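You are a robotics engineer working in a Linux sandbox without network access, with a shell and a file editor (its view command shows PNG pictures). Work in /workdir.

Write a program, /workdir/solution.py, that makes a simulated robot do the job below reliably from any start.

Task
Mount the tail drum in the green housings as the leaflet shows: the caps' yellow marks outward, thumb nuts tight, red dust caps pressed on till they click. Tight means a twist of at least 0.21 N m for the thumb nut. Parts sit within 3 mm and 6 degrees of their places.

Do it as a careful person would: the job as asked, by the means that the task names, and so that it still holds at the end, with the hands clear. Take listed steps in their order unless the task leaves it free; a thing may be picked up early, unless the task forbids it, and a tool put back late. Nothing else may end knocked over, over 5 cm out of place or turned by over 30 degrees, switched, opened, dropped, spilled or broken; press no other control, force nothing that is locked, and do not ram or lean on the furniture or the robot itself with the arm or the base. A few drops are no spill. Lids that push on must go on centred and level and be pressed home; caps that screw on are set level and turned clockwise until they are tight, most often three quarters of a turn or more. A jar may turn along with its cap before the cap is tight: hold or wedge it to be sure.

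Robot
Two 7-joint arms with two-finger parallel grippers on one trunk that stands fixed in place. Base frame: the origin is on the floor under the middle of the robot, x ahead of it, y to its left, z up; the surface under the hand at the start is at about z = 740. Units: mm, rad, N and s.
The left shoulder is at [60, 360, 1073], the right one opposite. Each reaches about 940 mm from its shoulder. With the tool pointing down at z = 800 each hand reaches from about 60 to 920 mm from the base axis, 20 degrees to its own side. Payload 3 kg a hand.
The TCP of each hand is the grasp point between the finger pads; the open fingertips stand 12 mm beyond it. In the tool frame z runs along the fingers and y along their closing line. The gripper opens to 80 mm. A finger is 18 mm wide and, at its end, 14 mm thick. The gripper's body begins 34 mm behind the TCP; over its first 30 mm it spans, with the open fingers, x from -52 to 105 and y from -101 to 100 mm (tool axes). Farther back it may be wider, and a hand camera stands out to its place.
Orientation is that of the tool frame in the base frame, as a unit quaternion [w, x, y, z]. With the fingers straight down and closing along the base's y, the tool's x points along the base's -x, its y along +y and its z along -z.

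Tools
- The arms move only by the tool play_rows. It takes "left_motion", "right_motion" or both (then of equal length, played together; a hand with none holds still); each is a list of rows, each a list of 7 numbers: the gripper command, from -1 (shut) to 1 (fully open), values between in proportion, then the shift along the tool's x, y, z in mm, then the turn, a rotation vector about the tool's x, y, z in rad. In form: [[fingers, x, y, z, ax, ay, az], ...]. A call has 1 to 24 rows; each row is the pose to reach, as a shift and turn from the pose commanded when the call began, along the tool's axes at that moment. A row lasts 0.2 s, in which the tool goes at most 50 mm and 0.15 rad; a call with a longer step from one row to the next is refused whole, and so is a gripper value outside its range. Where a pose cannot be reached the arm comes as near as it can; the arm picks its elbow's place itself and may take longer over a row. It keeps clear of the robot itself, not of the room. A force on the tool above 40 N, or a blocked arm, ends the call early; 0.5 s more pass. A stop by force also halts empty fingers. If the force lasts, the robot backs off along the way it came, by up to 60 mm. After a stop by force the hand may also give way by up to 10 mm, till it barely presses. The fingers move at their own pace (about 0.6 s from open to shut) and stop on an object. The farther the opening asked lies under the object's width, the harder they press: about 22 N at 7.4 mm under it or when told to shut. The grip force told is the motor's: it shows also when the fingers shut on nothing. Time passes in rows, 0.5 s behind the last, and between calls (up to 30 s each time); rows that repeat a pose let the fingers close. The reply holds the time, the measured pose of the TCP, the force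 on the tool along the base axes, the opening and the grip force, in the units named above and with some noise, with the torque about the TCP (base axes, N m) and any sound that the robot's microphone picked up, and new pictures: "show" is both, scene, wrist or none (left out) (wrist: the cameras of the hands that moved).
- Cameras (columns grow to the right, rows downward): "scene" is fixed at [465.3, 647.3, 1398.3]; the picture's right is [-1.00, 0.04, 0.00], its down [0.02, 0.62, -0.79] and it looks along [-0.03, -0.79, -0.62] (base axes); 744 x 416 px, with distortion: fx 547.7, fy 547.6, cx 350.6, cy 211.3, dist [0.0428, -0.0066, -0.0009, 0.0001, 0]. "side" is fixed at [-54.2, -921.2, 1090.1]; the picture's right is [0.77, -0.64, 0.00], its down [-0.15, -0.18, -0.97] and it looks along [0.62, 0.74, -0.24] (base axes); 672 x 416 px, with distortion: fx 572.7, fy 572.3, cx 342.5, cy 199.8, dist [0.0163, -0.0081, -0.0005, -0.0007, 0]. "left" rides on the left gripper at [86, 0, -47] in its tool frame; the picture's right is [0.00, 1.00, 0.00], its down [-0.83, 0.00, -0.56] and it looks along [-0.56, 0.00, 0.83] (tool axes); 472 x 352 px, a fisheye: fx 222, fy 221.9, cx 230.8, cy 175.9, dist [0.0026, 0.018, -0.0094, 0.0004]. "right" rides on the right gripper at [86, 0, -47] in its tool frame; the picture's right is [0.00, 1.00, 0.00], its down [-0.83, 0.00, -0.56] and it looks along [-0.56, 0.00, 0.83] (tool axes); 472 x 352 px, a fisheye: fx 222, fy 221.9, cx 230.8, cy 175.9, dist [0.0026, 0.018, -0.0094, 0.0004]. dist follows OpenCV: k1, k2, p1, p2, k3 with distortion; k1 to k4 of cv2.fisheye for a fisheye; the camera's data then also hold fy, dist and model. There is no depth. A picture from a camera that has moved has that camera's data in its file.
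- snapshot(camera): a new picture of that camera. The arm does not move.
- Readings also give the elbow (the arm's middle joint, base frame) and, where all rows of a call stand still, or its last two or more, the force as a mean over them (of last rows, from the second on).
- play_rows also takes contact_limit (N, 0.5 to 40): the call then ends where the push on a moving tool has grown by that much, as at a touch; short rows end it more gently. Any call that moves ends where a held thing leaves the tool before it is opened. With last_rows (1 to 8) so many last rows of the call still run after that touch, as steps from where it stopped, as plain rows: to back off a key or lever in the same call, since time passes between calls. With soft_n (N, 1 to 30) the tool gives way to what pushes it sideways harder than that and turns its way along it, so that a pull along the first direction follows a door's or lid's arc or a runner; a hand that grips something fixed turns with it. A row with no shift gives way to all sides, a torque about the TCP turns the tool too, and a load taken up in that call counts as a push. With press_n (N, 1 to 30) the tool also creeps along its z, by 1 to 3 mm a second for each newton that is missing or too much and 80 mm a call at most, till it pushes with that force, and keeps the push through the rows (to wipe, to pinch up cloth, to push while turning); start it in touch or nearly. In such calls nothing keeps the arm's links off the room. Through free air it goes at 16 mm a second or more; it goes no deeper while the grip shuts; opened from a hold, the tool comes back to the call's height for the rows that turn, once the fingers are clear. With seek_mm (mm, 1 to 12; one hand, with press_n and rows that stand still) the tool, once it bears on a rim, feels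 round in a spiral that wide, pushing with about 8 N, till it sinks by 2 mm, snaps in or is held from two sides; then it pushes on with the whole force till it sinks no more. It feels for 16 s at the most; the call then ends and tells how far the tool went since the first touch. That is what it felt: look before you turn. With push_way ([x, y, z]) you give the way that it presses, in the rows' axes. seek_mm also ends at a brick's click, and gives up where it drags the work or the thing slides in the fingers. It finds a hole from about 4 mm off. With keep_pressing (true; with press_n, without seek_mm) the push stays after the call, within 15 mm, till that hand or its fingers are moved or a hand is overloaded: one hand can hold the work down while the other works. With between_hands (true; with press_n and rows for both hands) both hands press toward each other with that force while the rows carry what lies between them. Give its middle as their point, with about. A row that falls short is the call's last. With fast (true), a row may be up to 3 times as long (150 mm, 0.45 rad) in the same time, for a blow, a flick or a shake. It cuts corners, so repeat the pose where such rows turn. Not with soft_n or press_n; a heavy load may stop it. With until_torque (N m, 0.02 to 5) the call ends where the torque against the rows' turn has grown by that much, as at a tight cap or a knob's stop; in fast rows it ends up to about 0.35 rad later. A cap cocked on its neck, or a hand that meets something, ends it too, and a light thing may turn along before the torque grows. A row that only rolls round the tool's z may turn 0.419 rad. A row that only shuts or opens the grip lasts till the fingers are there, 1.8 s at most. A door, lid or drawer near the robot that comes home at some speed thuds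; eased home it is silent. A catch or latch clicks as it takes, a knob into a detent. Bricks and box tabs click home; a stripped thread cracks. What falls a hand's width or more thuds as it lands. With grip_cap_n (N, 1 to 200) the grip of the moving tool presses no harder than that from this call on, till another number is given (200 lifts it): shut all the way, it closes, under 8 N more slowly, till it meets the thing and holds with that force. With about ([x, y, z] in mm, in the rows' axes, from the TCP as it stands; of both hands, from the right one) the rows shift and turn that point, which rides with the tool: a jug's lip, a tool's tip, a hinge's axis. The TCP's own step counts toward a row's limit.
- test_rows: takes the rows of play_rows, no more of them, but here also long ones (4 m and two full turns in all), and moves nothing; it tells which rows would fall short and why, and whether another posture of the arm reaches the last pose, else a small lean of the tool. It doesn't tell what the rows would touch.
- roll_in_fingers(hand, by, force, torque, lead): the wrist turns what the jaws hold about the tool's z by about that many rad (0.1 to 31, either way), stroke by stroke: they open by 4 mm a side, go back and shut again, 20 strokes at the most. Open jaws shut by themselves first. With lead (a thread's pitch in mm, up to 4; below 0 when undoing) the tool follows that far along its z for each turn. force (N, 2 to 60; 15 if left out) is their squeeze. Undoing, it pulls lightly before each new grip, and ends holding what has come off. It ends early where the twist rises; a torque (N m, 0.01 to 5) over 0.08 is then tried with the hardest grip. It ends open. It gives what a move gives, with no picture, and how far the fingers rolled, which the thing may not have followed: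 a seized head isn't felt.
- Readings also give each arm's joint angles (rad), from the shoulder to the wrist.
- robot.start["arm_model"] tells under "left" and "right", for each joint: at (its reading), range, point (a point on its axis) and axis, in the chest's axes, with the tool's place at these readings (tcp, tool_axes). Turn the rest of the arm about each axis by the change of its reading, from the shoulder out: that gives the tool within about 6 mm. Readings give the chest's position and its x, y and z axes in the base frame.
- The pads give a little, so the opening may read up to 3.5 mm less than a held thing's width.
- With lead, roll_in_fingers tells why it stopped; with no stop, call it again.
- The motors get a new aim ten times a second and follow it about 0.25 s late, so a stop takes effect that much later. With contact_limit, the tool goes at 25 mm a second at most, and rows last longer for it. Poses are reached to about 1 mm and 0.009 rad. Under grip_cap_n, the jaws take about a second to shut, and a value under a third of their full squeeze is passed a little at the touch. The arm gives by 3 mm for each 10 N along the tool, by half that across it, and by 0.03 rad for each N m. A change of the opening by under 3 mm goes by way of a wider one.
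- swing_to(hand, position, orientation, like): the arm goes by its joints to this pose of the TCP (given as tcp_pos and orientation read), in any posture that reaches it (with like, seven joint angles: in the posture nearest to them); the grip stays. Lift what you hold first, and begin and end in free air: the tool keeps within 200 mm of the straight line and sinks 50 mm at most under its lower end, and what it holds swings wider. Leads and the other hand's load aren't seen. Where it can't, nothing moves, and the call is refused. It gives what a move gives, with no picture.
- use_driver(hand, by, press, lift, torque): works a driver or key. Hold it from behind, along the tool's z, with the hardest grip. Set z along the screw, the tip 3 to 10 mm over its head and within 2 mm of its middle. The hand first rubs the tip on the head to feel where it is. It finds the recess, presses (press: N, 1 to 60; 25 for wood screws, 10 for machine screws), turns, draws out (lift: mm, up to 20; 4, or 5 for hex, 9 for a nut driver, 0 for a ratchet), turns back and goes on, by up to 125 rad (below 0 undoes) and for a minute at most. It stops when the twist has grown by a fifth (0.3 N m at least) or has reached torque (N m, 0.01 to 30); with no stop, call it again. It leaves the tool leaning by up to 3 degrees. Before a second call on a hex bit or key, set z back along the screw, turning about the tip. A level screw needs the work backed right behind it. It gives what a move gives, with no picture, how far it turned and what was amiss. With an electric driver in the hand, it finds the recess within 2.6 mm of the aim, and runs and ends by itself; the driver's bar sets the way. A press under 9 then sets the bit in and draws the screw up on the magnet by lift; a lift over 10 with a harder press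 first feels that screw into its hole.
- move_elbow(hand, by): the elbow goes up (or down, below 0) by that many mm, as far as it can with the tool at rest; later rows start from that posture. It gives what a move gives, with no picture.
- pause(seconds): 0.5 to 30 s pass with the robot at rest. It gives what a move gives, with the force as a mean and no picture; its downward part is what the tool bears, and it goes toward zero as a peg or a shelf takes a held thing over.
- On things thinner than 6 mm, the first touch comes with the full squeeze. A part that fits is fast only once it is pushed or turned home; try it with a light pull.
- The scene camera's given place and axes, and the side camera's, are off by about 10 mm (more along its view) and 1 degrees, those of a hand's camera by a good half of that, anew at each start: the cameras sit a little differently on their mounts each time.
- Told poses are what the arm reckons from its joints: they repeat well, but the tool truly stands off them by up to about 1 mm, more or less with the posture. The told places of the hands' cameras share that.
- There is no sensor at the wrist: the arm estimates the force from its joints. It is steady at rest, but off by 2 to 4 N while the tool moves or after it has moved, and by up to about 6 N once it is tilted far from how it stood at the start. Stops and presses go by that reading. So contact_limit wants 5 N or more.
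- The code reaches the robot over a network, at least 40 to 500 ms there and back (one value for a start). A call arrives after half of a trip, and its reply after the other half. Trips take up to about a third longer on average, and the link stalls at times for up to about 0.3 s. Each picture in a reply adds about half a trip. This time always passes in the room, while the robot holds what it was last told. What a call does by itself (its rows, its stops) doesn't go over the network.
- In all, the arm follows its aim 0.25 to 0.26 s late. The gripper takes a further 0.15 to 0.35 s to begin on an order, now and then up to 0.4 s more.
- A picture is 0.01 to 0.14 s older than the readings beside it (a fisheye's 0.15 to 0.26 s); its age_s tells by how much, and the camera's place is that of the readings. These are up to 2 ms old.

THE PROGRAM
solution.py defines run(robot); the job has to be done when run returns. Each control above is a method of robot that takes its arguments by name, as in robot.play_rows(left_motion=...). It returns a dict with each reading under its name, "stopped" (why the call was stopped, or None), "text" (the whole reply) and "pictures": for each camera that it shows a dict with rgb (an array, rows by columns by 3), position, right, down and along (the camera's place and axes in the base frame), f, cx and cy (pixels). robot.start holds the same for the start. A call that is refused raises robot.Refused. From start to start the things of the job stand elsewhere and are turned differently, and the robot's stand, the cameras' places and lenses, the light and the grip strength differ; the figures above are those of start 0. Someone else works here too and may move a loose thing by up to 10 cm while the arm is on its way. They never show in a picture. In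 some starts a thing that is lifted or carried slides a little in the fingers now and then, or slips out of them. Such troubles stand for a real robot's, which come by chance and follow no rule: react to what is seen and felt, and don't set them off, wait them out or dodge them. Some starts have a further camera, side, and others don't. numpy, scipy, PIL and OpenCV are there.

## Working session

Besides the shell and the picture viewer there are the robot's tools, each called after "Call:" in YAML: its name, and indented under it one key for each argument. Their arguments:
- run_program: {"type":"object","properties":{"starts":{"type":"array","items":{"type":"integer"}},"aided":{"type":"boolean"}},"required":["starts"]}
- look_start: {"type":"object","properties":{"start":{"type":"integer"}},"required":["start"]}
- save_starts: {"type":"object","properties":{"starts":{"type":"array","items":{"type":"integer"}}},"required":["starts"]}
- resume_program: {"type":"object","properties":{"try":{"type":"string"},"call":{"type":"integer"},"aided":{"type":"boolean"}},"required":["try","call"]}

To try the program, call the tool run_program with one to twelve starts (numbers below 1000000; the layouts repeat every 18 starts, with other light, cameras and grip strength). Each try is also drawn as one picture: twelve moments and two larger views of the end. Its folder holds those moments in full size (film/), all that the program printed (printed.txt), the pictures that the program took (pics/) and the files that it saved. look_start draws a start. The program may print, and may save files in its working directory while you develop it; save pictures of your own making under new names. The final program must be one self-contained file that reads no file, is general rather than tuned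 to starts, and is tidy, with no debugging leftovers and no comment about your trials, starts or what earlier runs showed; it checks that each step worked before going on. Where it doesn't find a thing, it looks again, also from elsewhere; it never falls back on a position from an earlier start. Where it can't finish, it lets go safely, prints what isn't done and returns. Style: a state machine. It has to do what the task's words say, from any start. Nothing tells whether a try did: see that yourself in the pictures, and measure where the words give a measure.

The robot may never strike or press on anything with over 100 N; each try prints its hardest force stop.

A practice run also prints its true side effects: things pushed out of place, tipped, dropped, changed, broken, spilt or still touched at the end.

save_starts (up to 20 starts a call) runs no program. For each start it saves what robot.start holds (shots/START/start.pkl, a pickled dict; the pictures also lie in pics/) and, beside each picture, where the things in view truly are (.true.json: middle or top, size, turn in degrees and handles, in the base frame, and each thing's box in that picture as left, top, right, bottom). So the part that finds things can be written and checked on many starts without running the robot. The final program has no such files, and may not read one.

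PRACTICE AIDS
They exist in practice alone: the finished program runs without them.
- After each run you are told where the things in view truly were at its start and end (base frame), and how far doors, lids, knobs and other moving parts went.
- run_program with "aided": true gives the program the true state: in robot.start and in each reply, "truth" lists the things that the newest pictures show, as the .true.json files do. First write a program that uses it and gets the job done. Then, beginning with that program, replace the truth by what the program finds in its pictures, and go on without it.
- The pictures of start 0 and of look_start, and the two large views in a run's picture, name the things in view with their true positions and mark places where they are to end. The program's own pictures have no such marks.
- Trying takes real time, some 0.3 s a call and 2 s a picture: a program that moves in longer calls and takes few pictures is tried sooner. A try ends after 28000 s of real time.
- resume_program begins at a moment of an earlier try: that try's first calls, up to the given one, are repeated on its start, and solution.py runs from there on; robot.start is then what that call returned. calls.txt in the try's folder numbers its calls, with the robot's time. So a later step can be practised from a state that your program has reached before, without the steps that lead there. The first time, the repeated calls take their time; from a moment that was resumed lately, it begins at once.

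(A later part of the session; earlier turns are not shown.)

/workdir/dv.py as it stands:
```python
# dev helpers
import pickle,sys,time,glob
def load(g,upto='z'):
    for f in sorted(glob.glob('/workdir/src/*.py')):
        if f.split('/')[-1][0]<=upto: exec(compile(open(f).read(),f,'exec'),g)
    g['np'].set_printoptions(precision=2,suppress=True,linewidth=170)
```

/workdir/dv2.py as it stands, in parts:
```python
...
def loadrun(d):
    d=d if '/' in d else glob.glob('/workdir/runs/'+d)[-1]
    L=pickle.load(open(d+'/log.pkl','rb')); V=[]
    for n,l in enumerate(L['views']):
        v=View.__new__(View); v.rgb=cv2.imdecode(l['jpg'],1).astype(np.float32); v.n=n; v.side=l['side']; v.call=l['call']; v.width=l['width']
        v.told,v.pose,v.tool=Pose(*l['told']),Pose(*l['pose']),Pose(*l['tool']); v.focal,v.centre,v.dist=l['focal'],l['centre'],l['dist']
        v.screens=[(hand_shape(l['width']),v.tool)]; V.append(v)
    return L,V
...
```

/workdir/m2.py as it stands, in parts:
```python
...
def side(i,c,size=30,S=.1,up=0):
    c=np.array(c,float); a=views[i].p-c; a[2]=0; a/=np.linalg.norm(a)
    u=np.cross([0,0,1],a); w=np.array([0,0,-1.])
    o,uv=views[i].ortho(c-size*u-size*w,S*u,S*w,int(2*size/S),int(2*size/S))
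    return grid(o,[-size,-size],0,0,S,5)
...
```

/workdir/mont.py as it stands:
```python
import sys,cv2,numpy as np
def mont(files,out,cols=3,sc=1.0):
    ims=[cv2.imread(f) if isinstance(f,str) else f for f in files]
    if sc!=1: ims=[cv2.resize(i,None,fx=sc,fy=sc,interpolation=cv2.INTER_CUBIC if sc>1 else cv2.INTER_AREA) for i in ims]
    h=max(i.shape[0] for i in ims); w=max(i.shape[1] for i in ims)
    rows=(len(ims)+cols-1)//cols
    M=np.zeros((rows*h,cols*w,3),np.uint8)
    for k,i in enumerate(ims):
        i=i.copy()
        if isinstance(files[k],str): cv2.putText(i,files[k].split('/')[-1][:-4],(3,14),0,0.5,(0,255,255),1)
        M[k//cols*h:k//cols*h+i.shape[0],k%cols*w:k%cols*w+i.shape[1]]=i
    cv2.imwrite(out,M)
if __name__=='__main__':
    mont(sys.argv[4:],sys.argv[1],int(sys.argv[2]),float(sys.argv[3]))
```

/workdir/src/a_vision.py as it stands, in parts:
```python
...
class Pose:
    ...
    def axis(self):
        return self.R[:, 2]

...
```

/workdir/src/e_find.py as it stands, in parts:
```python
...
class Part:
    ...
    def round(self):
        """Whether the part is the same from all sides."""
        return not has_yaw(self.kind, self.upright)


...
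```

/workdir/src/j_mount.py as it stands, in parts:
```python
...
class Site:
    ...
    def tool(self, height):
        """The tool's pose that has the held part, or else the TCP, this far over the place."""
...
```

```bash
cd /workdir; grep -v '^ *$' runs/024_start6/printed.txt | awk '/STATE SHAFT/{f=1} /STATE RECOVER/{f=0} f' | cut -c1-180 | grep -v 'hold v'; cat sh.py s1.py s3.py | head -70
```

```text
STATE SHAFT t128 call 52 j [[-0.2, 0.4, 0.6], [0.2, -0.7, -0.5]]
pick right shaft cost 0.4 True [361.48  58.62 768.06] moved [ 1.63  1.32 -0.07] merit 0.64 w 15.4 [1.06 0.   2.02] t143
   aim mismatch [-1.95  0.57  0.77]
   [67 t163] play_rows stopped in row 6 (right hand): TOUCH []
MISS shaft 1
STATE SHAFT t165 call 68 j [[-0.2, 0.4, 0.6], [0.6, -0.0, -0.3]]
   aim mismatch [-0.38  2.65  2.76]
STATE RINGS t181 call 76 j [[-0.2, 0.4, 0.6], [0.5, 0.1, -0.3]]
   near v47 -0.5 shaft -8.0
pick right spacer cost 0.2 True [ 308.18 -110.09  753.23] moved [1.02 0.88 0.06] merit 0.63 w 25.1 [1.74 0.   2.12] t208
   aim mismatch [0.77 3.65 2.36]
   tip v54 True 0.97@-2
   rings {('spacer', -1): -51.1}
STATE RINGS t232 call 101 j [[-0.2, 0.3, 0.6], [0.5, 0.1, -0.3]]
   near v55 0.25 shaft -8.5
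pick right spacer cost 1.5 True [ 412.38 -258.37  753.52] moved [-3.41  0.22  0.13] merit 0.40 w 25.2 [ 1.9  -0.    6.93] t248
   aim mismatch [-0.64  2.88  2.04]
   tip v62 True 0.97@0
   rings {('spacer', -1): -51.1, ('spacer', 1): 51.5}
STATE RINGS t269 call 120 j [[-0.2, 0.3, 0.6], [0.5, 0.4, -0.3]]
   near v63 0.0 shaft -8.2
pick right bearing cost 0.0 True [ 549.81 -221.36  759.68] moved [2.16 1.09 0.14] merit 0.52 w 39.3 [ 1.51 -0.    0.11] t284
   aim mismatch [-1.53  1.66  2.63]
   tip v70 True 0.89@0
   rings {('spacer', -1): -51.1, ('spacer', 1): 51.5, ('bearing', -1): -73.1}
STATE RINGS t305 call 139 j [[-0.2, 0.4, 0.6], [0.8, 0.1, -0.6]]
   near v73 0.75 shaft 0.0
pick right bearing cost 0.1 True [268.57  -8.09 760.18] moved [0.75 1.49 0.09] merit 0.55 w 39.2 [ 1.35 -0.    0.12] t328
   aim mismatch [-0.51  2.13  2.27]
MISS bearing 1
   rings {('spacer', -1): -51.1, ('spacer', 1): 51.5, ('bearing', -1): -70.2}
STATE RINGS t348 call 161 j [[-0.2, 0.4, 0.6], [0.6, 0.5, -0.5]]
   near v82 0.75 shaft 0.0
   aim mismatch [-0.26  2.97  2.03]
MISS bearing 2
   rings {('spacer', -1): -51.1, ('spacer', 1): 51.5, ('bearing', -1): -70.2}
STATE RINGS t368 call 173 j [[-0.2, 0.4, 0.6], [0.6, 0.5, -0.5]]
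   near v88 0.5 shaft 0.0
   aim mismatch [-0.37  3.    2.13]
   tip v92 False 0.40@0
MISS bearing 3
   rings {('spacer', -1): -51.1, ('spacer', 1): 51.5, ('bearing', -1): -70.5}
STATE RINGS t388 call 186 j [[-0.2, 0.4, 0.6], [0.6, 0.5, -0.5]]
   near v95 0.5 shaft 0.0
   aim mismatch [-0.26  2.58  2.18]
   tip v99 False 0.51@0
MISS bearing 4
   rings {('spacer', -1): -51.1, ('spacer', 1): 51.5, ('bearing', -1): -70.5}
STATE RINGS t409 call 199 j [[-0.2, 0.4, 0.6], [0.6, 0.5, -0.5]]
   near v102 0.5 shaft 0.0
   aim mismatch [-0.49  2.67  2.05]
MISS bearing 5
   rings {('spacer', -1): -51.1, ('spacer', 1): 51.5, ('bearing', -1): -70.5}
STATE RINGS t429 call 211 j [[-0.2, 0.4, 0.6], [0.6, 0.5, -0.5]]
   near v108 0.5 shaft 0.0
   aim mismatch [-0.59  2.86  2.05]
   tip v112 False 0.42@5
MISS bearing 6
   rings {('spacer', -1): -51.1, ('spacer', 1): 51.5, ('bearing', -1): -70.5}
STATE RINGS t449 call 224 j [[-0.2, 0.4, 0.6], [0.6, 0.5, -0.5]]
   near v115 0.5 shaft 0.0
   aim mismatch [-0.51  2.64  1.94]
   tip v119 False 0.58@0
TROUBLE While putting on the spacers and bearings: the bearing does not find its way in. t469 call 237 views 120
   truth drum(509,-2,986|0,117) shaft(507,-2,986|180,85) spacer(563,-3,985|0,58) bearing(439,-2,985|180,93) disc(376,331,780|-91,0) cap(279,357,763|-180,0) spacer(458,-3,985|0,94) 
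from dv import *; load(globals()); exec(open('/workdir/dv2.py').read())
a=sys.argv
if len(a)==2:
    L,V=loadrun(a[1]); print(' '.join('%d%s%d:%s'%(v.n,v.side[0],v.call,'+'.join(sorted({n[0][:4] for n in L['notes'] if v.n in n[1]}))) for v in V))
else: show(a[1],eval(a[2]),int(a[3]) if len(a)>3 else 3,int(a[4]) if len(a)>4 else 460,float(a[5]) if len(a)>5 else None)
from dv import *; load(globals()); exec(open('/workdir/dv2.py').read())
L,V=loadrun(sys.argv[1]); ims=[]
for i in eval(sys.argv[2]):
    v=V[i]; im=(255*(v.rgb/255)**0.8).astype(np.uint8)[:,:,::-1]; x0,y0,x1,y1=eval(sys.argv[3]); s=float(sys.argv[4])
    im=cv2.resize(im[y0:y1,x0:x1],None,fx=s,fy=s,interpolation=cv2.INTER_CUBIC); cv2.putText(im,f'{i}{v.side[0]} c{v.call}',(3,14),0,0.5,(0,255,255),1); ims.append(im)
mont(ims,'/workdir/v/a.png',int(sys.argv[5]))
from dv import *; load(globals()); exec(open('/workdir/dv2.py').read())
# s3.py RUN "[idx]" half scale cols : crops around the TCP
L,V=loadrun(sys.argv[1]); ims=[]; h=int(sys.argv[3]); s=float(sys.argv[4])
for i in eval(sys.argv[2]):
    v=V[i]; im=(255*(v.rgb/255)**0.8).astype(np.uint8)[:,:,::-1]; c=v.project(v.tool([0,0,10])).astype(int)
    M=np.array([[s,0,-(c[0]-h)*s],[0,s,-(c[1]-h)*s]],float); im=cv2.warpAffine(im,M,(int(2*h*s),int(2*h*s)),flags=cv2.INTER_CUBIC)
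    cv2.putText(im,f'{i}{v.side[0]} c{v.call}',(3,14),0,0.5,(0,255,255),1); ims.append(im)
mont(ims,'/workdir/v/a.png',int(sys.argv[5]))
```

```bash
cd /workdir; python sh.py 024_start6 | tr ' ' '\n' | sed -n '72,122p' | tr '\n' ' '; python s1.py 024_start6 "[77,88,92,95,99,102,108,112,115,119]" "(170,150,300,290)" 2.4 5
```

```text
71l140:drum 72r142: 73l145:drum 74r148:bear 75r150:bear 76l155:drum 77r156:bear+drum+shaf 78r157:bear+drum+shaf 79r159: 80l162:drum 81r164: 82l167:drum 83r168:bear+drum+shaf 84r169:bear+drum+shaf 85r171: 86l174:drum 87r176: 88l179:drum 89r180:bear+drum+shaf 90r181:bear+drum+shaf 91r183: 92l185:drum 93l187:drum 94r189: 95l192:drum 96r193:bear+drum+shaf 97r194:bear+drum+shaf 98r196: 99l198:drum 100l200:drum 101r202: 102l205:drum 103r206:bear+drum+shaf 104r207:bear+drum+shaf 105r209: 106l212:drum 107r214: 108l217:drum 109r218:bear+drum+shaf 110r219:bear+drum+shaf 111r221: 112l223:drum 113l225:drum 114r227: 115l230:drum 116r231:bear+drum+shaf 117r232:bear+drum+shaf 118r234: 119l236:drum 120r240:?+base 121r241:?+base 
```

View /workdir/v/a.png

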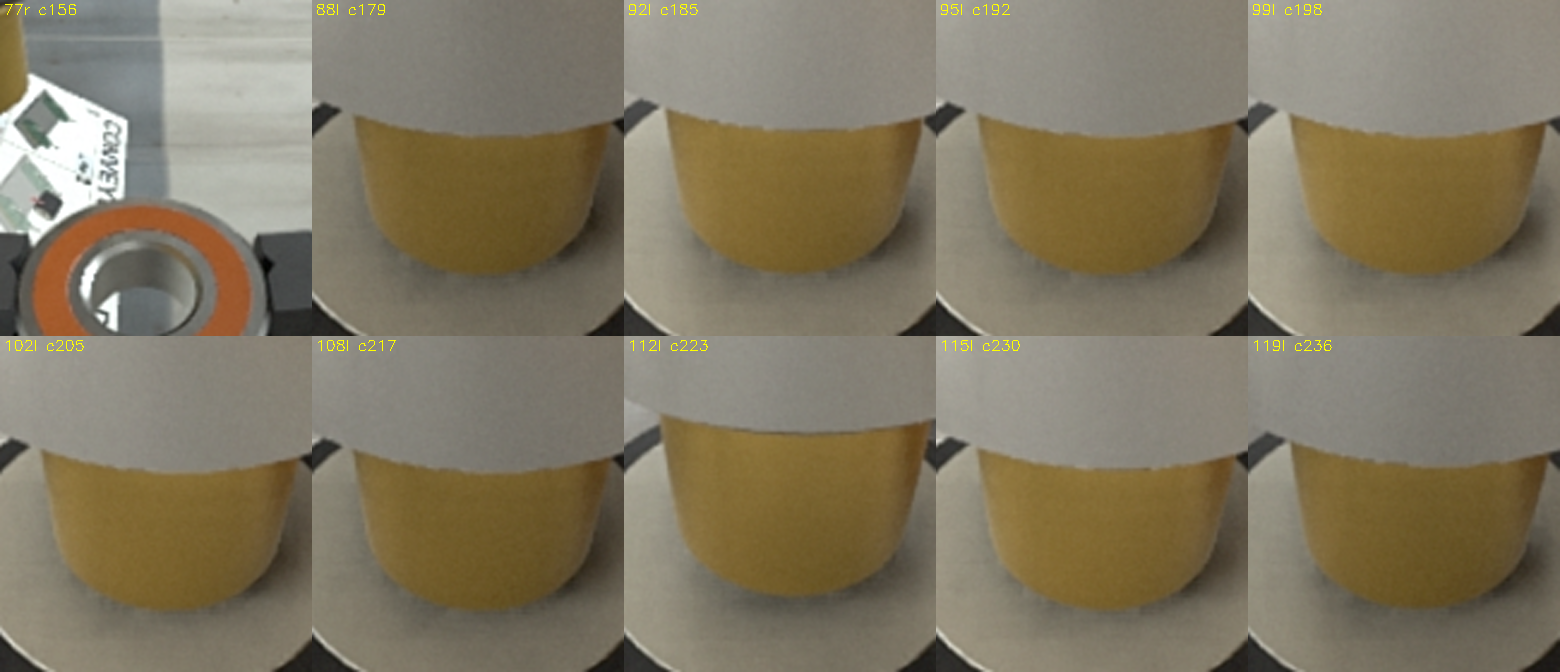

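```bash
cd /workdir; python s1.py 024_start6 "[76,88,92,95,99,102,108,112,115,119]" "(120,10,350,200)" 1.35 5
```

```text
(no output)
```

View /workdir/v/a.png

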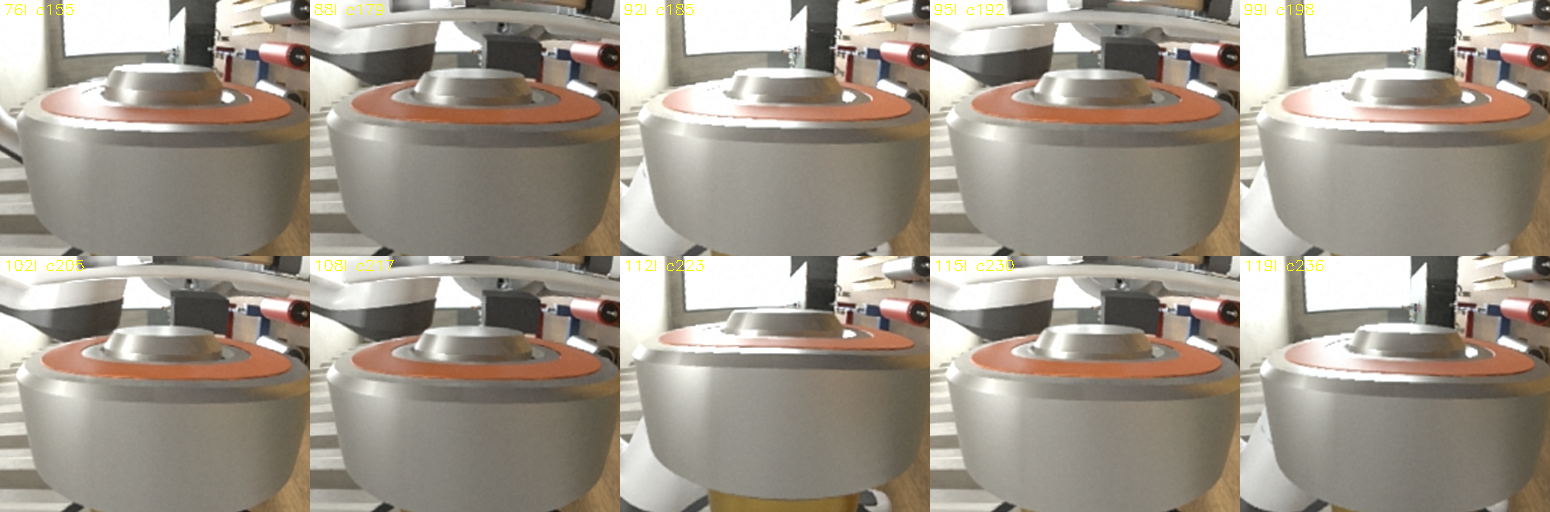

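```bash
cd /workdir; cat src/b_shapes.py | sed -n '60,183p'; sed -n '1,150p' src/e_find.py
```

```text
            hidden |= np.maximum(near.max(1), 0) < np.minimum(far.min(1), 1)
        return hidden

    def edges(self, eye):
        """Points and tangents of the edges and outlines that the shape shows to the eye."""
        points, tangents = [self.points], [self.tangents]
        for at, radius, low, high in self.barrels:
            distance = norm((eye - at)[:2])
            if distance > radius * 1.05:
                heights = np.linspace(low, high, max(3, round((high - low) / 1.5)))
                for side in (-1, 1):
                    foot = at + radius * level(heading(eye - at) + side * np.arccos(radius / distance))
                    points.append(foot + np.outer(heights, EZ))
                    tangents.append(np.tile(EZ, (len(heights), 1)))
        points, tangents = np.vstack(points), np.vstack(tangents)
        shown = ~self.blocks(eye, points)
        return points[shown], tangents[shown]

    @cached_property
    def cloud(self):
        """Points that fill the shape, about 4 mm apart."""
        clouds = []
        for is_round, centre, half in self.solids:
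            steps = [np.linspace(-h, h, int(h / 2) + 2) for h in half]
            grid = np.stack(np.meshgrid(*steps), -1).reshape(-1, 3)
            if is_round:
                grid[:, :2] *= (half[0] / np.maximum(np.hypot(grid[:, 0], grid[:, 1]), half[0]))[:, None]
            clouds.append(grid + centre)
        return np.vstack(clouds)

    @cached_property
    def bounds(self):
        return self.cloud.min(0), self.cloud.max(0)

    @cached_property
    def core(self):
        """Some sixty points spread through the shape, a little inside its skin."""
        cloud = self.cloud
        picked, distance = [], np.linalg.norm(cloud - cloud.mean(0), axis=1)
        for _ in range(60):
            picked.append(cloud[distance.argmax()])
            distance = np.minimum(distance, np.linalg.norm(cloud - picked[-1], axis=1))
        return picked - 1.2 * unit(picked - cloud.mean(0))

    def gap(self, points):
        """Each point's distance from the shape, below zero inside it."""
        gaps = []
        for is_round, centre, half in self.solids:
            over = np.abs(points - centre) - half
            if is_round:
                over = np.stack([np.linalg.norm((points - centre)[..., :2], axis=-1) - half[0], over[..., 2]], -1)
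            gaps.append(np.linalg.norm(np.maximum(over, 0), axis=-1) + np.minimum(over.max(-1), 0))
        return np.min(gaps, 0)


def shown_edges(shape, pose, view, screens=()):
    """The shape's edges in the base frame that are in the picture and behind no screen."""
    points, tangents = shape.edges(pose.inv(view.pose.p))
    points, tangents = pose(points), tangents @ pose.R.T
    shown = view.shows(points)
    for other, place in screens:
        shown &= ~other.blocks(place.inv(view.pose.p), place.inv(points), shrink=-0.8)
    return points[shown], tangents[shown]


def seek_edges(view, points, tangents, reach):
    """For each point: the image normal, the offset along it of the best edge nearby, its strength."""
    pixels = view.project(points)
    along = unit(view.project(points + 0.2 * tangents) - pixels)
    normal = along[:, ::-1] * [-1, 1]
    offsets = np.arange(-reach - 1, reach + 1.01, 0.5)
    spots = pixels[:, None] + offsets[:, None] * normal[:, None]
    profile = sum(sample(view.opponent, spots + k * along[:, None]) for k in (-1, 0, 1)) / 3
    slope = np.linalg.norm(profile[:, 2:] - profile[:, :-2], axis=-1)
    inner = slope[:, 1:-1]
    strength = inner / (profile[:, 2:-2, 0] + 60)
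    peak = (inner >= slope[:, :-2]) & (inner > slope[:, 2:])
    merit = peak * np.tanh(strength / 0.12) * np.exp(-0.5 * (offsets[2:-2] / (0.6 * reach)) ** 2)
    rows, best = np.arange(len(points)), merit.argmax(1)
    before, top, after = (slope[rows, best + k] for k in range(3))
    fine = 0.25 * (after - before) / np.maximum(2 * top - before - after, 1e-3)
    return normal, offsets[2:-2][best] + np.clip(fine, -0.3, 0.3), strength[rows, best] * peak[rows, best]


@dataclass
class Fit:
    """A fitted pose; support is the share of the expected edges that lie where they should."""
    pose: Pose
    support: float
    count: int


def fit(shape, guess, views, spread, axes=np.eye(3), screens=(), reaches=(5, 4, 3, 2, 1.5, 1.5)):
    """Moves the shape onto the edges in the pictures.

    spread holds how far the guess may be off along (mm) and about (degrees) the given axes.
    """
    frame = np.kron(np.eye(2), axes)
    prior = frame @ np.diag(1 / (np.array(spread, float) * np.repeat([1, DEG], 3)) ** 2) @ frame.T
    pose, support, count = guess, 0.0, 0
    for reach in reaches:
        slopes, offsets, trusts = [], [], []
        for view in views:
            points, tangents = shown_edges(shape, pose, view, screens)
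            if len(points) < 8:
                continue
            normal, offset, strength = seek_edges(view, points, tangents, reach)
            pixels = view.project(points)
            pull = np.stack([((view.project(points + 0.1 * e) - pixels) * normal).sum(1) for e in np.eye(3)], 1) * 10
            slopes.append(np.hstack([pull, np.cross(points - pose.p, pull)]))
            offsets.append(offset)
            trusts.append(np.tanh(strength / 0.06) ** 2)
        if not slopes:
            return Fit(guess, 0.0, 0)
        slope, offset, trust = np.vstack(slopes), np.concatenate(offsets), np.concatenate(trusts)
        count = len(offset)
        moved = np.concatenate([pose.p - guess.p, rotvec_of(pose.R @ guess.R.T)])
        step = np.zeros(6)
        for _ in range(4):
            weight = trust / (1 + ((offset - slope @ step) / (0.35 * reach)) ** 2) ** 2 * 4 / max(1, count / 60)
            step = np.linalg.solve(slope.T * weight @ slope + prior, slope.T * weight @ offset - prior @ moved)
        support = float(np.mean(trust * np.exp(-0.5 * ((offset - slope @ step) / 0.8) ** 2)))
        pose = pose.nudged(step)
    return Fit(pose, support, count)


# ---------------------------------------------------------------- finding things

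COUNTS = {"drum": 1, "shaft": 1, "spacer": 2, "bearing": 2, "disc": 2, "cap": 2, "nut": 4, "dust cap": 2}
TINTS = {"drum": "black", "shaft": "grey", "spacer": "brass", "bearing": "steel", "disc": "blue",
         "cap": "green", "nut": "brass", "dust cap": "red"}
# How a part can rest: the height of its origin over the bench, and whether its z is upright.
RESTS = {
    "drum": ((28, False), (46.5, False)),
    "shaft": ((28, False), (8, False)),
    "spacer": ((13, False), (12.5, True)),
    "bearing": ((20, False), (7, True)),
    "disc": ((40, False), (4, True)),
    "cap": ((0, True),),
    "nut": ((7.5, True),),
    "dust cap": ((8, True),),
}
CELL = 3.0
FAN = np.array([level(angle)[:2] for angle in np.arange(20) * np.pi / 10])


@dataclass(eq=False)
class Part:
    """A part of the kit where it was last seen."""
    kind: str
    pose: Pose
    merit: float = 1.0

    @property
    def shape(self):
        return SHAPES[self.kind]

    @property
    def upright(self):
        return abs(self.pose.axis[2]) > 0.7

    @property
    def round(self):
        """Whether the part is the same from all sides."""
        return not has_yaw(self.kind, self.upright)


def resting(kind, spot, height, upright, yaw):
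    place = [spot[0], spot[1], BENCH + height]
    return Pose(place, turn(yaw * EZ)) if upright else Pose.along(place, level(yaw))


def floor_grid(centre, half):
    xs, ys = (c + np.arange(-h, h + 1, CELL) for c, h in zip(centre, half))
    return np.stack([*np.meshgrid(xs, ys, indexing="ij"), np.full((len(xs), len(ys)), BENCH)], -1)


def plan_view(views, points, tints):
    """The tints at the points as the views agree on them, the nearer views counting more."""
    total, weights = np.zeros((*points.shape[:-1], len(tints))), np.full(points.shape[:-1], 1e-3)
    for view in views:
        pixels = view.project(points)
        weight = sample(view.clear, pixels) * (250 / np.linalg.norm(points - view.pose.p, axis=-1).clip(200)) ** 4
        total += weight[..., None] * np.stack([sample(view.tints[tint], pixels) for tint in tints], -1)
        weights += weight
    return np.moveaxis(total / weights[..., None], -1, 0).astype(np.float32)


def best_views(views, point, count=4):
    """The nearest views that show this place."""
    around = point + np.array([[0, 0, 0], [12, 0, 0], [-12, 0, 0], [0, 12, 0], [0, -12, 0]])
    showing = [view for view in views if sample(view.clear, view.project(around)).mean() > 0.7]
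    showing.sort(key=lambda view: norm(view.pose.p - point))
    return [view for view in showing[:count] if norm(view.pose.p - point) < 1.6 * norm(showing[0].pose.p - point)]


def outline(pixels, margin):
    """Evenly spread points on the convex outline of each set of pixels, moved out by the margin."""
    corners = np.take_along_axis(pixels, (pixels @ FAN.T).argmax(1)[..., None], 1) + margin * FAN
    corners = np.concatenate([corners, corners[:, :1]], 1)
    run = np.linalg.norm(np.diff(corners, axis=1, prepend=corners[:, :1]), axis=-1).cumsum(1)
    lanes = 2 * np.arange(len(pixels))[:, None]
    known, wanted = (run / run[:, -1:] + lanes).ravel(), np.arange(0.5, 40) / 40 + lanes
    return np.stack([np.interp(wanted, known, corners[..., k].ravel()) for k in (0, 1)], -1)


def colour_match(kind, poses, views):
    """For each pose: how much more of the part's colour lies in its outline than round it, and the wood round it."""
    points = np.array([pose(SHAPES[kind].core) for pose in poses])
    sums = np.zeros((5, len(poses)))
    for view in views:
        pixels = view.project(points)
        around = outline(pixels, 1.5 + 3 * view.focal[0] / norm(view.pose.p - poses[0].p))
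        inner, outer = sample(view.clear, pixels), sample(view.clear, around)
        own = view.tints[TINTS[kind]]
        sums += [(sample(own, pixels) * inner).sum(1), inner.sum(1), (sample(own, around) * outer).sum(1),
                 (sample(view.tints["wood"], around) * outer).sum(1), outer.sum(1)]
    return sums[0] / (sums[1] + 3) - sums[2] / (sums[4] + 1), sums[3] / (sums[4] + 1)


def has_yaw(kind, upright):
    return kind == "cap" or not upright


def footprint_peaks(kind, rest, grid, views):
    """Places and yaws at which the part's footprint matches its colour in the plan view, the best first."""
    own = plan_view(views, grid + EZ * (rest[0] or FLANGE), [TINTS[kind]])[0]
    shape = SHAPES[kind]
    reach = CELL * (np.abs(shape.core).max() // CELL + 6)
    window = floor_grid((0, 0), (reach, reach)) + EZ * (rest[0] or FLANGE - 3)
    yaws, scores = np.arange(0, 180, 7.5) * DEG if has_yaw(kind, rest[1]) else [0.0], []
    for yaw in yaws:
        gap = shape.gap(resting(kind, (0, 0), *rest, yaw).inv(window))
        inner, outer = ramp(gap, 1.5, -1.5), ramp(gap, 2, 5) * ramp(gap, 14, 11)
        scores.append(cv2.filter2D(own, -1, (inner / inner.sum() - outer / outer.sum()).astype(np.float32)))
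    score, turned = np.max(scores, 0), np.argmax(scores, 0)
    peaks = map(tuple, np.argwhere((score == ndimage.maximum_filter(score, 9)) & (score > 0.12)))
    return [(grid[peak], yaws[turned[peak]]) for peak in sorted(peaks, key=lambda peak: -score[peak])]


def slide_onto(kind, rest, spot, yaw, views):
    """The resting pose near this spot and yaw whose outline best holds the part's colour."""
    yaws = (0, -1, 1) if has_yaw(kind, rest[1]) else (0,)
    moves = np.array(list(itertools.product((0, -1, 1), (0, -1, 1), yaws))) * [3, 3, 8 * DEG]
    state = np.array([spot[0], spot[1], yaw])
    for share in (1, 0.7, 0.5, 0.3):
        trials = state + moves * share
        poses = [resting(kind, trial, *rest, trial[2]) for trial in trials]
        contrast, wood = colour_match(kind, poses, views)
        best = contrast.argmax()
        state = trials[best]
    return poses[best], contrast[best] * ramp(wood[best], 0, 0.6)


def marks_outward(pose, views):
    """The cap's pose, turned end for end if its yellow marks are on the other side."""
    strip = np.array([[x, 13.7, FLANGE] for x in (-54, -46, -38, -30, 30, 38, 46, 54)])
    options = [pose, Pose(pose.p, pose.R @ turn(np.pi * EZ))]
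    return max(options, key=lambda option: plan_view(views, option(strip), ["brass"]).mean())


def fit_resting(kind, guess, views, off=3.0):
    """Fits a part that rests at a known height."""
    upright = abs(guess.axis[2]) > 0.7
    if kind == "cap":
        guess = marks_outward(guess, views)
    swing = 0.01 if upright and kind != "cap" else 2.5 * off
    return fit(SHAPES[kind], guess, views, [off, off, 0.4, 0.3, 0.3, swing])


def appraise(kind, guess, views, off=3.0):
    """The part as fitted near the guess, with a merit from its colour and its edges."""
    result = fit_resting(kind, guess, views, off)
    contrast, wood = colour_match(kind, [result.pose], views)
```

```bash
cd /workdir; grep -v '^ *$' runs/024_start3/printed.txt | awk '/STATE DRUM/{f=1} /STATE RECOVER t776/{f=0} f' | grep -v 'hold v\|^AGAIN\|^   truth\|^stock\|cost.*False.*478\|aim mis\|rings {' | sed 's/hand would fall short: row[ 0-9,]*//' | cut -c1-150 | head -70
```

```text
STATE DRUM t39 call 14 j [[0.2, -0.3, 0.3], [0.3, -0.5, -0.1]]
pick left spacer cost 0.3 True [622.47 293.09 753.25] moved [0.69 1.48 0.05] merit 0.37 w 25.4 [ 0.04 -0.    3.68] t61
   [25 t70] play_rows stopped in row 3 (left hand): TOUCH []
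FERRY put down spacer [ 478.84 -184.3   753.93]
   [32 t85] play_rows stopped in row 14 (right hand): TOUCH []
pick right spacer cost 0.8 False [ 734.25 -203.1   752.81] moved [ 0.03 -0.57 -0.1 ] merit 0.54 w 33.5 None t86
   [37 t93] play_rows stopped in row 14 (right hand): TOUCH []
pick right spacer cost 3.7 False [ 734.25 -202.39  752.76] moved [-0.    0.71 -0.05] merit 0.53 w 33.5 None t94
   [42 t101] play_rows stopped in row 13 (right hand): TOUCH []
pick right spacer cost 6.2 False [ 734.36 -202.28  752.71] moved [ 0.11  0.12 -0.06] merit 0.56 w 33.5 None t102
   [47 t110] play_rows stopped in row 13 (right hand): TOUCH []
pick right spacer cost 9.1 False [ 734.22 -200.84  752.51] moved [-0.14  1.43 -0.19] merit 0.57 w 33.5 None t111
   [52 t118] play_rows stopped in row 13 (right hand): TOUCH []
pick right spacer cost 9.1 False [ 734.27 -198.97  752.51] moved [ 0.06  1.87 -0.  ] merit 0.36 w 33.5 None t120
   [57 t127] play_rows stopped in row 14 (right hand): TOUCH []
pick right spacer cost 14.1 False [ 734.68 -200.44  752.66] moved [ 0.41 -1.47  0.15] merit 0.57 w 33.5 None t128
TROUBLE While taking up the drum: a spacer could not be moved. t128 call 58 views 41
STATE RECOVER t128 call 58 j [[-0.2, -0.6, -0.0], [0.1, 0.8, 0.1]]
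STATE DRUM t141 call 63 j [[0.1, -0.2, 0.3], [0.4, -0.3, -0.2]]
TROUBLE While taking up the drum: a bearing could not be moved. t198 call 88 views 67
STATE RECOVER t198 call 88 j [[-0.2, -0.1, 0.2], [0.2, -0.7, -0.5]]
STATE DRUM t209 call 92 j [[0.0, -0.5, 0.4], [0.4, -0.6, -0.1]]
pick left bearing cost 7.0 False [480.13 338.41 747.01] moved [ 6.91  0.39 -0.04] merit 0.22 w 49.4 None t226
pick left bearing cost 7.4 False [473.   337.65 759.96] moved [-7.13 -0.76 12.94] merit 0.20 w 49.4 None t235
pick left bearing cost 1.4 False [473.08 337.79 747.  ] moved [  0.08   0.14 -12.96] merit 0.31 w 49.4 None t242
pick left bearing cost 7.2 False [476.46 339.1  747.04] moved [-2.1   2.05  0.04] merit 0.25 w 49.4 None t259
   [117 t268] play_rows stopped in row 14 (left hand): TOUCH []
pick left bearing cost 6.8 False [476.25 338.71 747.07] moved [-0.21 -0.39  0.03] merit 0.32 w 49.4 None t269
TROUBLE While taking up the drum: a bearing could not be moved. t269 call 118 views 92
STATE RECOVER t269 call 118 j [[-0.3, 0.2, 0.3], [0.2, -0.7, -0.5]]
STATE DRUM t280 call 123 j [[-0.0, -0.4, 0.5], [0.3, -0.4, -0.1]]
pick left bearing cost 8.4 False [466.96 337.32 747.05] moved [-5.19 -0.84 -0.01] merit 0.33 w 49.4 None t306
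   [135 t318] play_rows stopped in row 12 (left hand): TOUCH []
pick left bearing cost 10.0 False [466.92 337.45 747.1 ] moved [-0.04  0.13  0.05] merit 0.34 w 49.4 None t319
pick left bearing cost 11.4 False [477.   337.72 747.03] moved [10.08  0.26 -0.07] merit 0.30 w 49.4 None t330
pick left bearing cost 10.1 False [474.18 338.03 747.01] moved [-2.82  0.32 -0.02] merit 0.37 w 49.4 None t337
   [149 t346] play_rows stopped in row 15 (left hand): TOUCH []
pick left bearing cost 9.3 True [474.59 338.19 747.09] moved [0.4  0.16 0.08] merit 0.37 w 39.4 [-1.35 -0.   10.37] t350
FERRY put down bearing [ 622.27 -148.23  748.1 ]
pick left drum cost 2.9 True [558.45 420.93 768.39] moved [0.16 1.29 0.35] merit 0.63 w 55.4 [0.27 0.   1.3 ] t380
STATE SHAFT t385 call 167 j [[0.1, 0.3, 0.3], [0.1, -0.7, -0.4]]
pick right shaft cost 0.0 True [320.35  10.81 767.94] moved [ 1.02  1.08 -0.16] merit 0.64 w 15.4 [0.05 0.   1.36] t399
STATE RINGS t423 call 184 j [[0.1, 0.3, 0.3], [0.6, 0.1, -0.4]]
   near v125 0.5 shaft -8.0
pick right spacer cost 1.1 True [ 476.94 -181.13  753.02] moved [0.07 0.24 0.08] merit 0.61 w 25.1 [ 0.43 -0.    6.97] t446
   tip v132 True 0.99@1
STATE RINGS t466 call 207 j [[0.1, 0.3, 0.3], [0.6, 0.1, -0.5]]
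   near v133 0.0 shaft -7.5
pick right spacer cost 1.7 True [ 735.75 -203.58  752.95] moved [-0.79  0.   -0.06] merit 0.33 w 25.1 [-0.1  -0.    1.53] t479
   tip v140 True 1.00@0
STATE RINGS t498 call 225 j [[0.1, 0.3, 0.3], [0.5, 0.4, -0.4]]
   near v141 0.0 shaft -7.5
pick right bearing cost 0.0 True [ 420.47 -165.62  759.84] moved [ 0.32  0.35 -0.04] merit 0.52 w 39.4 [ 1.03 -0.   -0.18] t513
   tip v148 True 0.98@0
STATE RINGS t533 call 244 j [[0.1, 0.3, 0.3], [0.9, 0.1, -0.7]]
   near v151 0.5 shaft 0.0
pick right bearing cost 0.0 False [ 626.66 -146.9   747.02] moved [ 4.39  1.33 -1.08] merit 0.55 w 49.4 None t552
pick right bearing cost 0.0 True [ 626.76 -146.9   747.06] moved [ 0.11 -0.01  0.04] merit 0.56 w 39.4 [0.35 0.   7.42] t564
MISS bearing 1
STATE RINGS t587 call 271 j [[0.4, 0.2, 0.3], [0.9, 0.2, -0.9]]
   [272 t589] play_rows stopped in row 7 (right hand): the force on the tool passed its limit at 40 N (the readings are from after the stop) []
TROUBLE While putting on the spacers and bearings: a move was stopped in row 7 (right hand): the force on the tool passed its limit at 40 N (the readi
STATE RECOVER t589 call 272 j [[0.4, 0.2, 0.3], [0.4, 0.8, -0.8]]
STATE RINGS t602 call 278 j [[0.2, -0.1, 0.1], [2.1, 0.8, -2.0]]
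   [281 t609] play_rows stopped in row 3 (right hand): TOUCH []
FERRY put down bearing [ 502.15 -330.22  750.54]
   near v168 0.5 shaft 0.0
pick right bearing cost 1.1 False [ 502.34 -326.78  747.05] moved [ 0.18  3.44 -3.49] merit 0.55 w 49.4 None t638
   [299 t646] play_rows stopped in row 15 (right hand): TOUCH []
pick right bearing cost 1.0 False [ 502.41 -327.54  747.02] moved [ 0.07 -0.76 -0.04] merit 0.52 w 49.4 None t648
```

```bash
cd /workdir; python - <<'E'
from dv import *; load(globals()); exec(open('/workdir/dv2.py').read())
L,V=loadrun('024_start3')
for v in V[27:42]+V[86:93]+V[168:174]: print(v.n,v.side[0],v.call,v.tool.p.round(1),v.tool.axis.round(2),'y',v.tool.R[:,1].round(2))
E
python s1.py 024_start3 "[29,30,32,34,36,38,90,91]" "(0,0,472,352)" 0.85 4
```

```text
27 l 19 [622.3 293.5 757.4] [ 0. -0. -1.] y [-0.09  1.   -0.  ]
28 l 23 [ 478.  -185.9  824.4] [-0.    0.01 -1.  ] y [0.81 0.58 0.  ]
29 r 30 [ 736.1 -202.7  827.1] [ 0.  0. -1.] y [-0.99 -0.13 -0.  ]
30 r 32 [ 735.4 -203.   768.9] [-0.01 -0.   -1.  ] y [-1.   -0.1   0.01]
31 r 35 [ 737.9 -216.9  825.7] [-0.02  0.21 -0.98] y [-1.  -0.1 -0. ]
32 r 37 [ 735.5 -204.3  767.8] [-0.01  0.21 -0.98] y [-1.   -0.07 -0.  ]
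33 r 40 [ 733.7 -187.3  826.3] [ 0.01 -0.2  -0.98] y [-1.   -0.07  0.  ]
34 r 42 [ 735.7 -200.2  770.4] [ 0.02 -0.21 -0.98] y [-1.   -0.09 -0.  ]
35 r 45 [ 737.9 -227.3  821.1] [-0.04  0.37 -0.93] y [-1.   -0.09  0.01]
36 r 47 [ 735.3 -204.1  767.7] [-0.04  0.37 -0.93] y [-1.  -0.1 -0. ]
37 r 50 [ 733.2 -173.5  822.3] [ 0.04 -0.37 -0.93] y [-1.  -0.1  0. ]
38 r 52 [ 735.5 -194.4  770.4] [ 0.03 -0.37 -0.93] y [-1.   -0.07 -0.01]
39 r 55 [ 736.7 -223.8  821.2] [-0.03  0.38 -0.93] y [-1.   -0.07  0.  ]
40 r 57 [ 735.8 -204.3  767.1] [-0.02  0.38 -0.93] y [-1.   -0.06  0.  ]
41 l 60 [ 424.9  421.  1000.4] [-0.26 -0.   -0.97] y [ 0.  1. -0.]
86 l 109 [475.5 378.5 929.8] [-0.17  0.01 -0.99] y [0.05 1.   0.  ]
87 l 111 [463.9 332.2 823.9] [ 0.2   0.05 -0.98] y [-0.26  0.97 -0.  ]
88 l 112 [476.5 297.5 929.8] [-0.17  0.01 -0.99] y [ 0.05  1.   -0.  ]
89 l 113 [480.7 377.3 929.4] [-0.18  0.01 -0.98] y [ 0.06  1.   -0.01]
90 l 115 [477.2 338.6 825.2] [-0.    0.01 -1.  ] y [-0.26  0.97  0.01]
91 l 117 [476.7 339.5 758. ] [ 0.  0. -1.] y [-0.25  0.97 -0.  ]
92 l 120 [ 379.4  420.4 1000.3] [-0.26  0.   -0.97] y [-0.01  1.    0.  ]
168 l 291 [510.1   0.7 985.5] [ 0. -1. -0.] y [ 0.  0. -1.]
169 r 293 [ 503.6 -328.4  824.7] [-0.  0. -1.] y [-0.27  0.96  0.  ]
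170 r 294 [ 504.7 -370.1  930. ] [-0.17 -0.02 -0.98] y [-0.07  1.   -0.01]
171 r 295 [ 499.8 -290.1  929.9] [-0.18 -0.01 -0.98] y [-0.06  1.    0.  ]
172 r 297 [ 502.7 -326.7  824.6] [ 0.  0. -1.] y [-0.26  0.97  0.  ]
173 r 299 [ 502.2 -326.4  759.3] [-0.01 -0.   -1.  ] y [-0.26  0.97 -0.  ]
```

View /workdir/v/a.png

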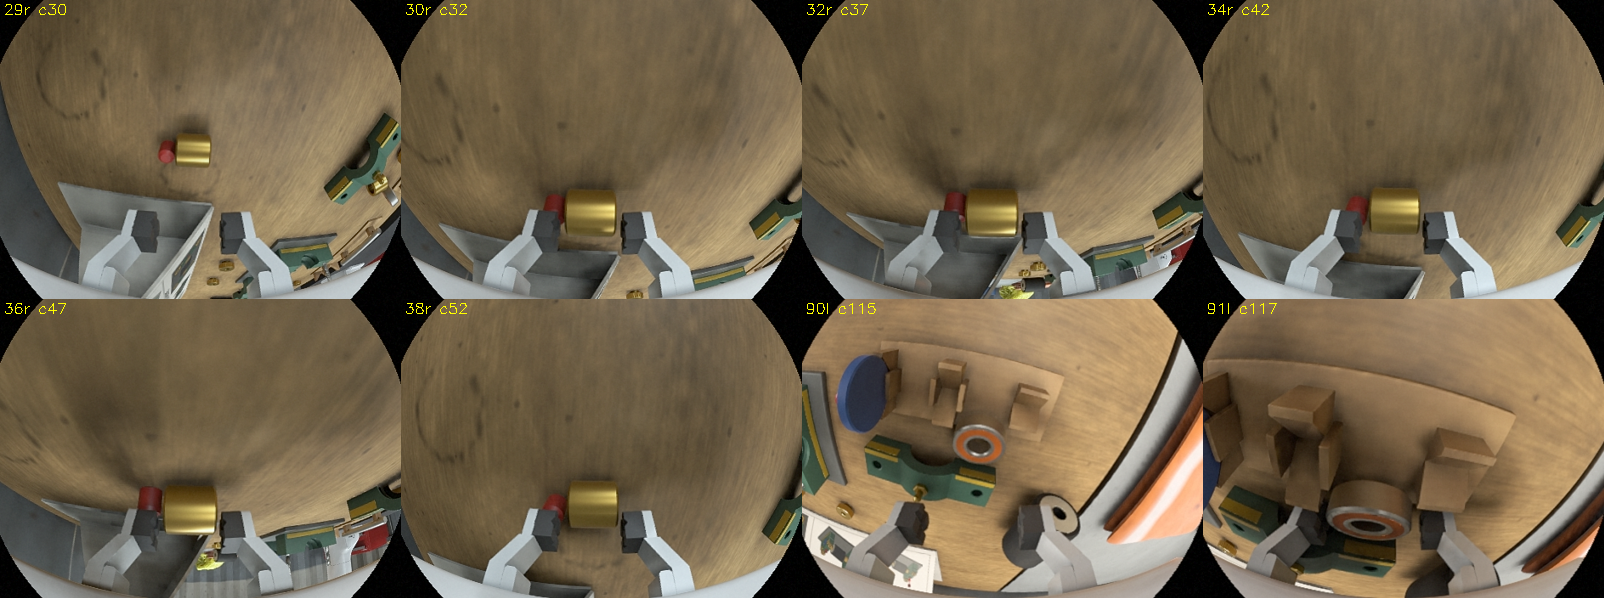

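```bash
cd /workdir; grep '^stock' runs/024_start3/printed.txt | head -2 | cut -c1-520; python - <<'E'
from dv import *; load(globals()); exec(open('/workdir/dv2.py').read())
L,V=loadrun('024_start3')
for v in V[155:167]: print(v.n,v.side[0],v.call,v.tool.p.round(0),v.tool.axis.round(2),'y',v.tool.R[:,1].round(2))
import glob,json,pickle
for i in range(18):
    t=json.load(open(glob.glob(f'shots/{i}/pics/*scene.true.json')[0])) if glob.glob(f'shots/{i}/pics/*scene.true.json') else None
    if t is None: continue
    things=t if isinstance(t,list) else t.get('things',t)
    print(i,[(x['name'].split()[-1],x['centre'][2]) for x in things if 'centre' in x and round(x['centre'][2]) not in (768,753,760,780,763,748,747,786)],end=' ')
E
grep -v '^ *$' runs/024_start3/printed.txt | awk '/STATE RINGS t533/{f=1} /STATE RINGS t602/{f=0} f' | grep -v '^stock\|truth' | cut -c1-200; ls runs/024_start3/film
```

```text
stock [509.9   70.59 784.32] drum(557,419,768)0.66 shaft(318,9,768)0.59 spacer(621,291,753)0.63 spacer(734,-202,752)0.58 bearing(419,-165,759)0.49 bearing(470,336,747)0.31 disc(438,262,779)0.66 disc(331,-277,779)0.65 cap(538,-212,739)0.67 cap(513,298,739)0.59 nut(336,273,747)0.72 nut(440,-235,747)0.70 nut(640,162,747)0.65 nut(639,49,747)0.62 dust cap(459,214,748)0.67
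stock [509.92  71.19 784.17] drum(558,419,768)0.63 shaft(318,9,768)0.51 spacer(476,-181,752)0.58 spacer(734,-202,752)0.55 bearing(420,-165,759)0.45 bearing(472,339,747)0.31 disc(331,-278,779)0.67 disc(438,262,780)0.60 cap(538,-212,739)0.62 cap(513,298,739)0.56 nut(336,273,747)0.76 nut(440,-234,747)0.71 nut(639,49,747)0.60 nut(640,161,747)0.60 dust cap(459,214,748)0.56
155 r 257 [ 627. -147.  825.] [ 0.  0. -1.] y [-0.87  0.5   0.  ]
156 r 259 [ 628. -147.  755.] [ 0. -0. -1.] y [-0.87  0.5  -0.01]
157 l 265 [510.   1. 985.] [-0.  0. -1.] y [ 0.98 -0.17 -0.  ]
158 r 266 [ 489. -126. 1024.] [ 0.18  0.98 -0.  ] y [0. 0. 1.]
159 r 267 [ 487. -128.  947.] [ 0.17  0.98 -0.  ] y [0. 0. 1.]
160 r 269 [497. -87. 986.] [ 0.17  0.98 -0.  ] y [0. 0. 1.]
161 r 275 [ 425.  -48. 1001.] [-0.26 -0.   -0.97] y [-0.01  1.   -0.  ]
162 r 276 [616. -50. 999.] [-0.26  0.   -0.97] y [0. 1. 0.]
163 r 277 [ 615. -280. 1001.] [-0.26  0.   -0.97] y [0. 1. 0.]
164 r 278 [ 426. -279. 1000.] [-0.26  0.   -0.97] y [0. 1. 0.]
165 r 279 [ 501. -328.  823.] [-0.  0. -1.] y [0.5  0.87 0.  ]
166 l 286 [510.   1. 986.] [ 0. -1. -0.] y [ 0.  0. -1.]
0 [] 1 [] 2 [] 3 [('bearing', 751.0)] 4 [('disc', 779.0)] 5 [] 6 [] 7 [] 8 [] 9 [] 10 [] 11 [] 12 [] 13 [] 14 [] 15 [] 16 [] 17 [] STATE RINGS t533 call 244 j [[0.1, 0.3, 0.3], [0.9, 0.1, -0.7]]
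   near v151 0.5 shaft 0.0
AGAIN bearing [ 622.27 -148.23  748.1 ] -> (array([ 626.66, -146.9 ,  747.02]), array([-0., -0.,  1.]), 0.55)
pick right bearing cost 0.0 False [ 626.66 -146.9   747.02] moved [ 4.39  1.33 -1.08] merit 0.55 w 49.4 None t552
pick right bearing cost 0.0 True [ 626.76 -146.9   747.06] moved [ 0.11 -0.01  0.04] merit 0.56 w 39.4 [0.35 0.   7.42] t564
   hold v158 bearing  [0.35 0.   7.42] firm [ 0.01 -0.22  0.19] free [-0.04 -0.23  0.22] ax [-0.19 -0.   -0.  ] 0.65
   hold v159 bearing  [0.35 0.   7.42] firm [ 0.04 -0.24  0.18] free [ 0.07 -0.24  0.18] ax [-0.27  0.    0.  ] 0.64
   aim mismatch [2.85 2.48 0.57]
MISS bearing 1
   rings {('spacer', -1): -52.0, ('spacer', 1): 50.6, ('bearing', -1): -70.5}
STATE RINGS t587 call 271 j [[0.4, 0.2, 0.3], [0.9, 0.2, -0.9]]
   [272 t589] play_rows stopped in row 7 (right hand): the force on the tool passed its limit at 40 N (the readings are from after the stop) []
TROUBLE While putting on the spacers and bearings: a move was stopped in row 7 (right hand): the force on the tool passed its limit at 40 N (the readings are from after the stop); the commanded pose i
STATE RECOVER t589 call 272 j [[0.4, 0.2, 0.3], [0.4, 0.8, -0.8]]
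00_0s.png
01_37s.png
02_73s.png
03_114s.png
04_170s.png
05_220s.png
06_308s.png
07_385s.png
08_532s.png
09_728s.png
10_810s.png
11_942s.png
```

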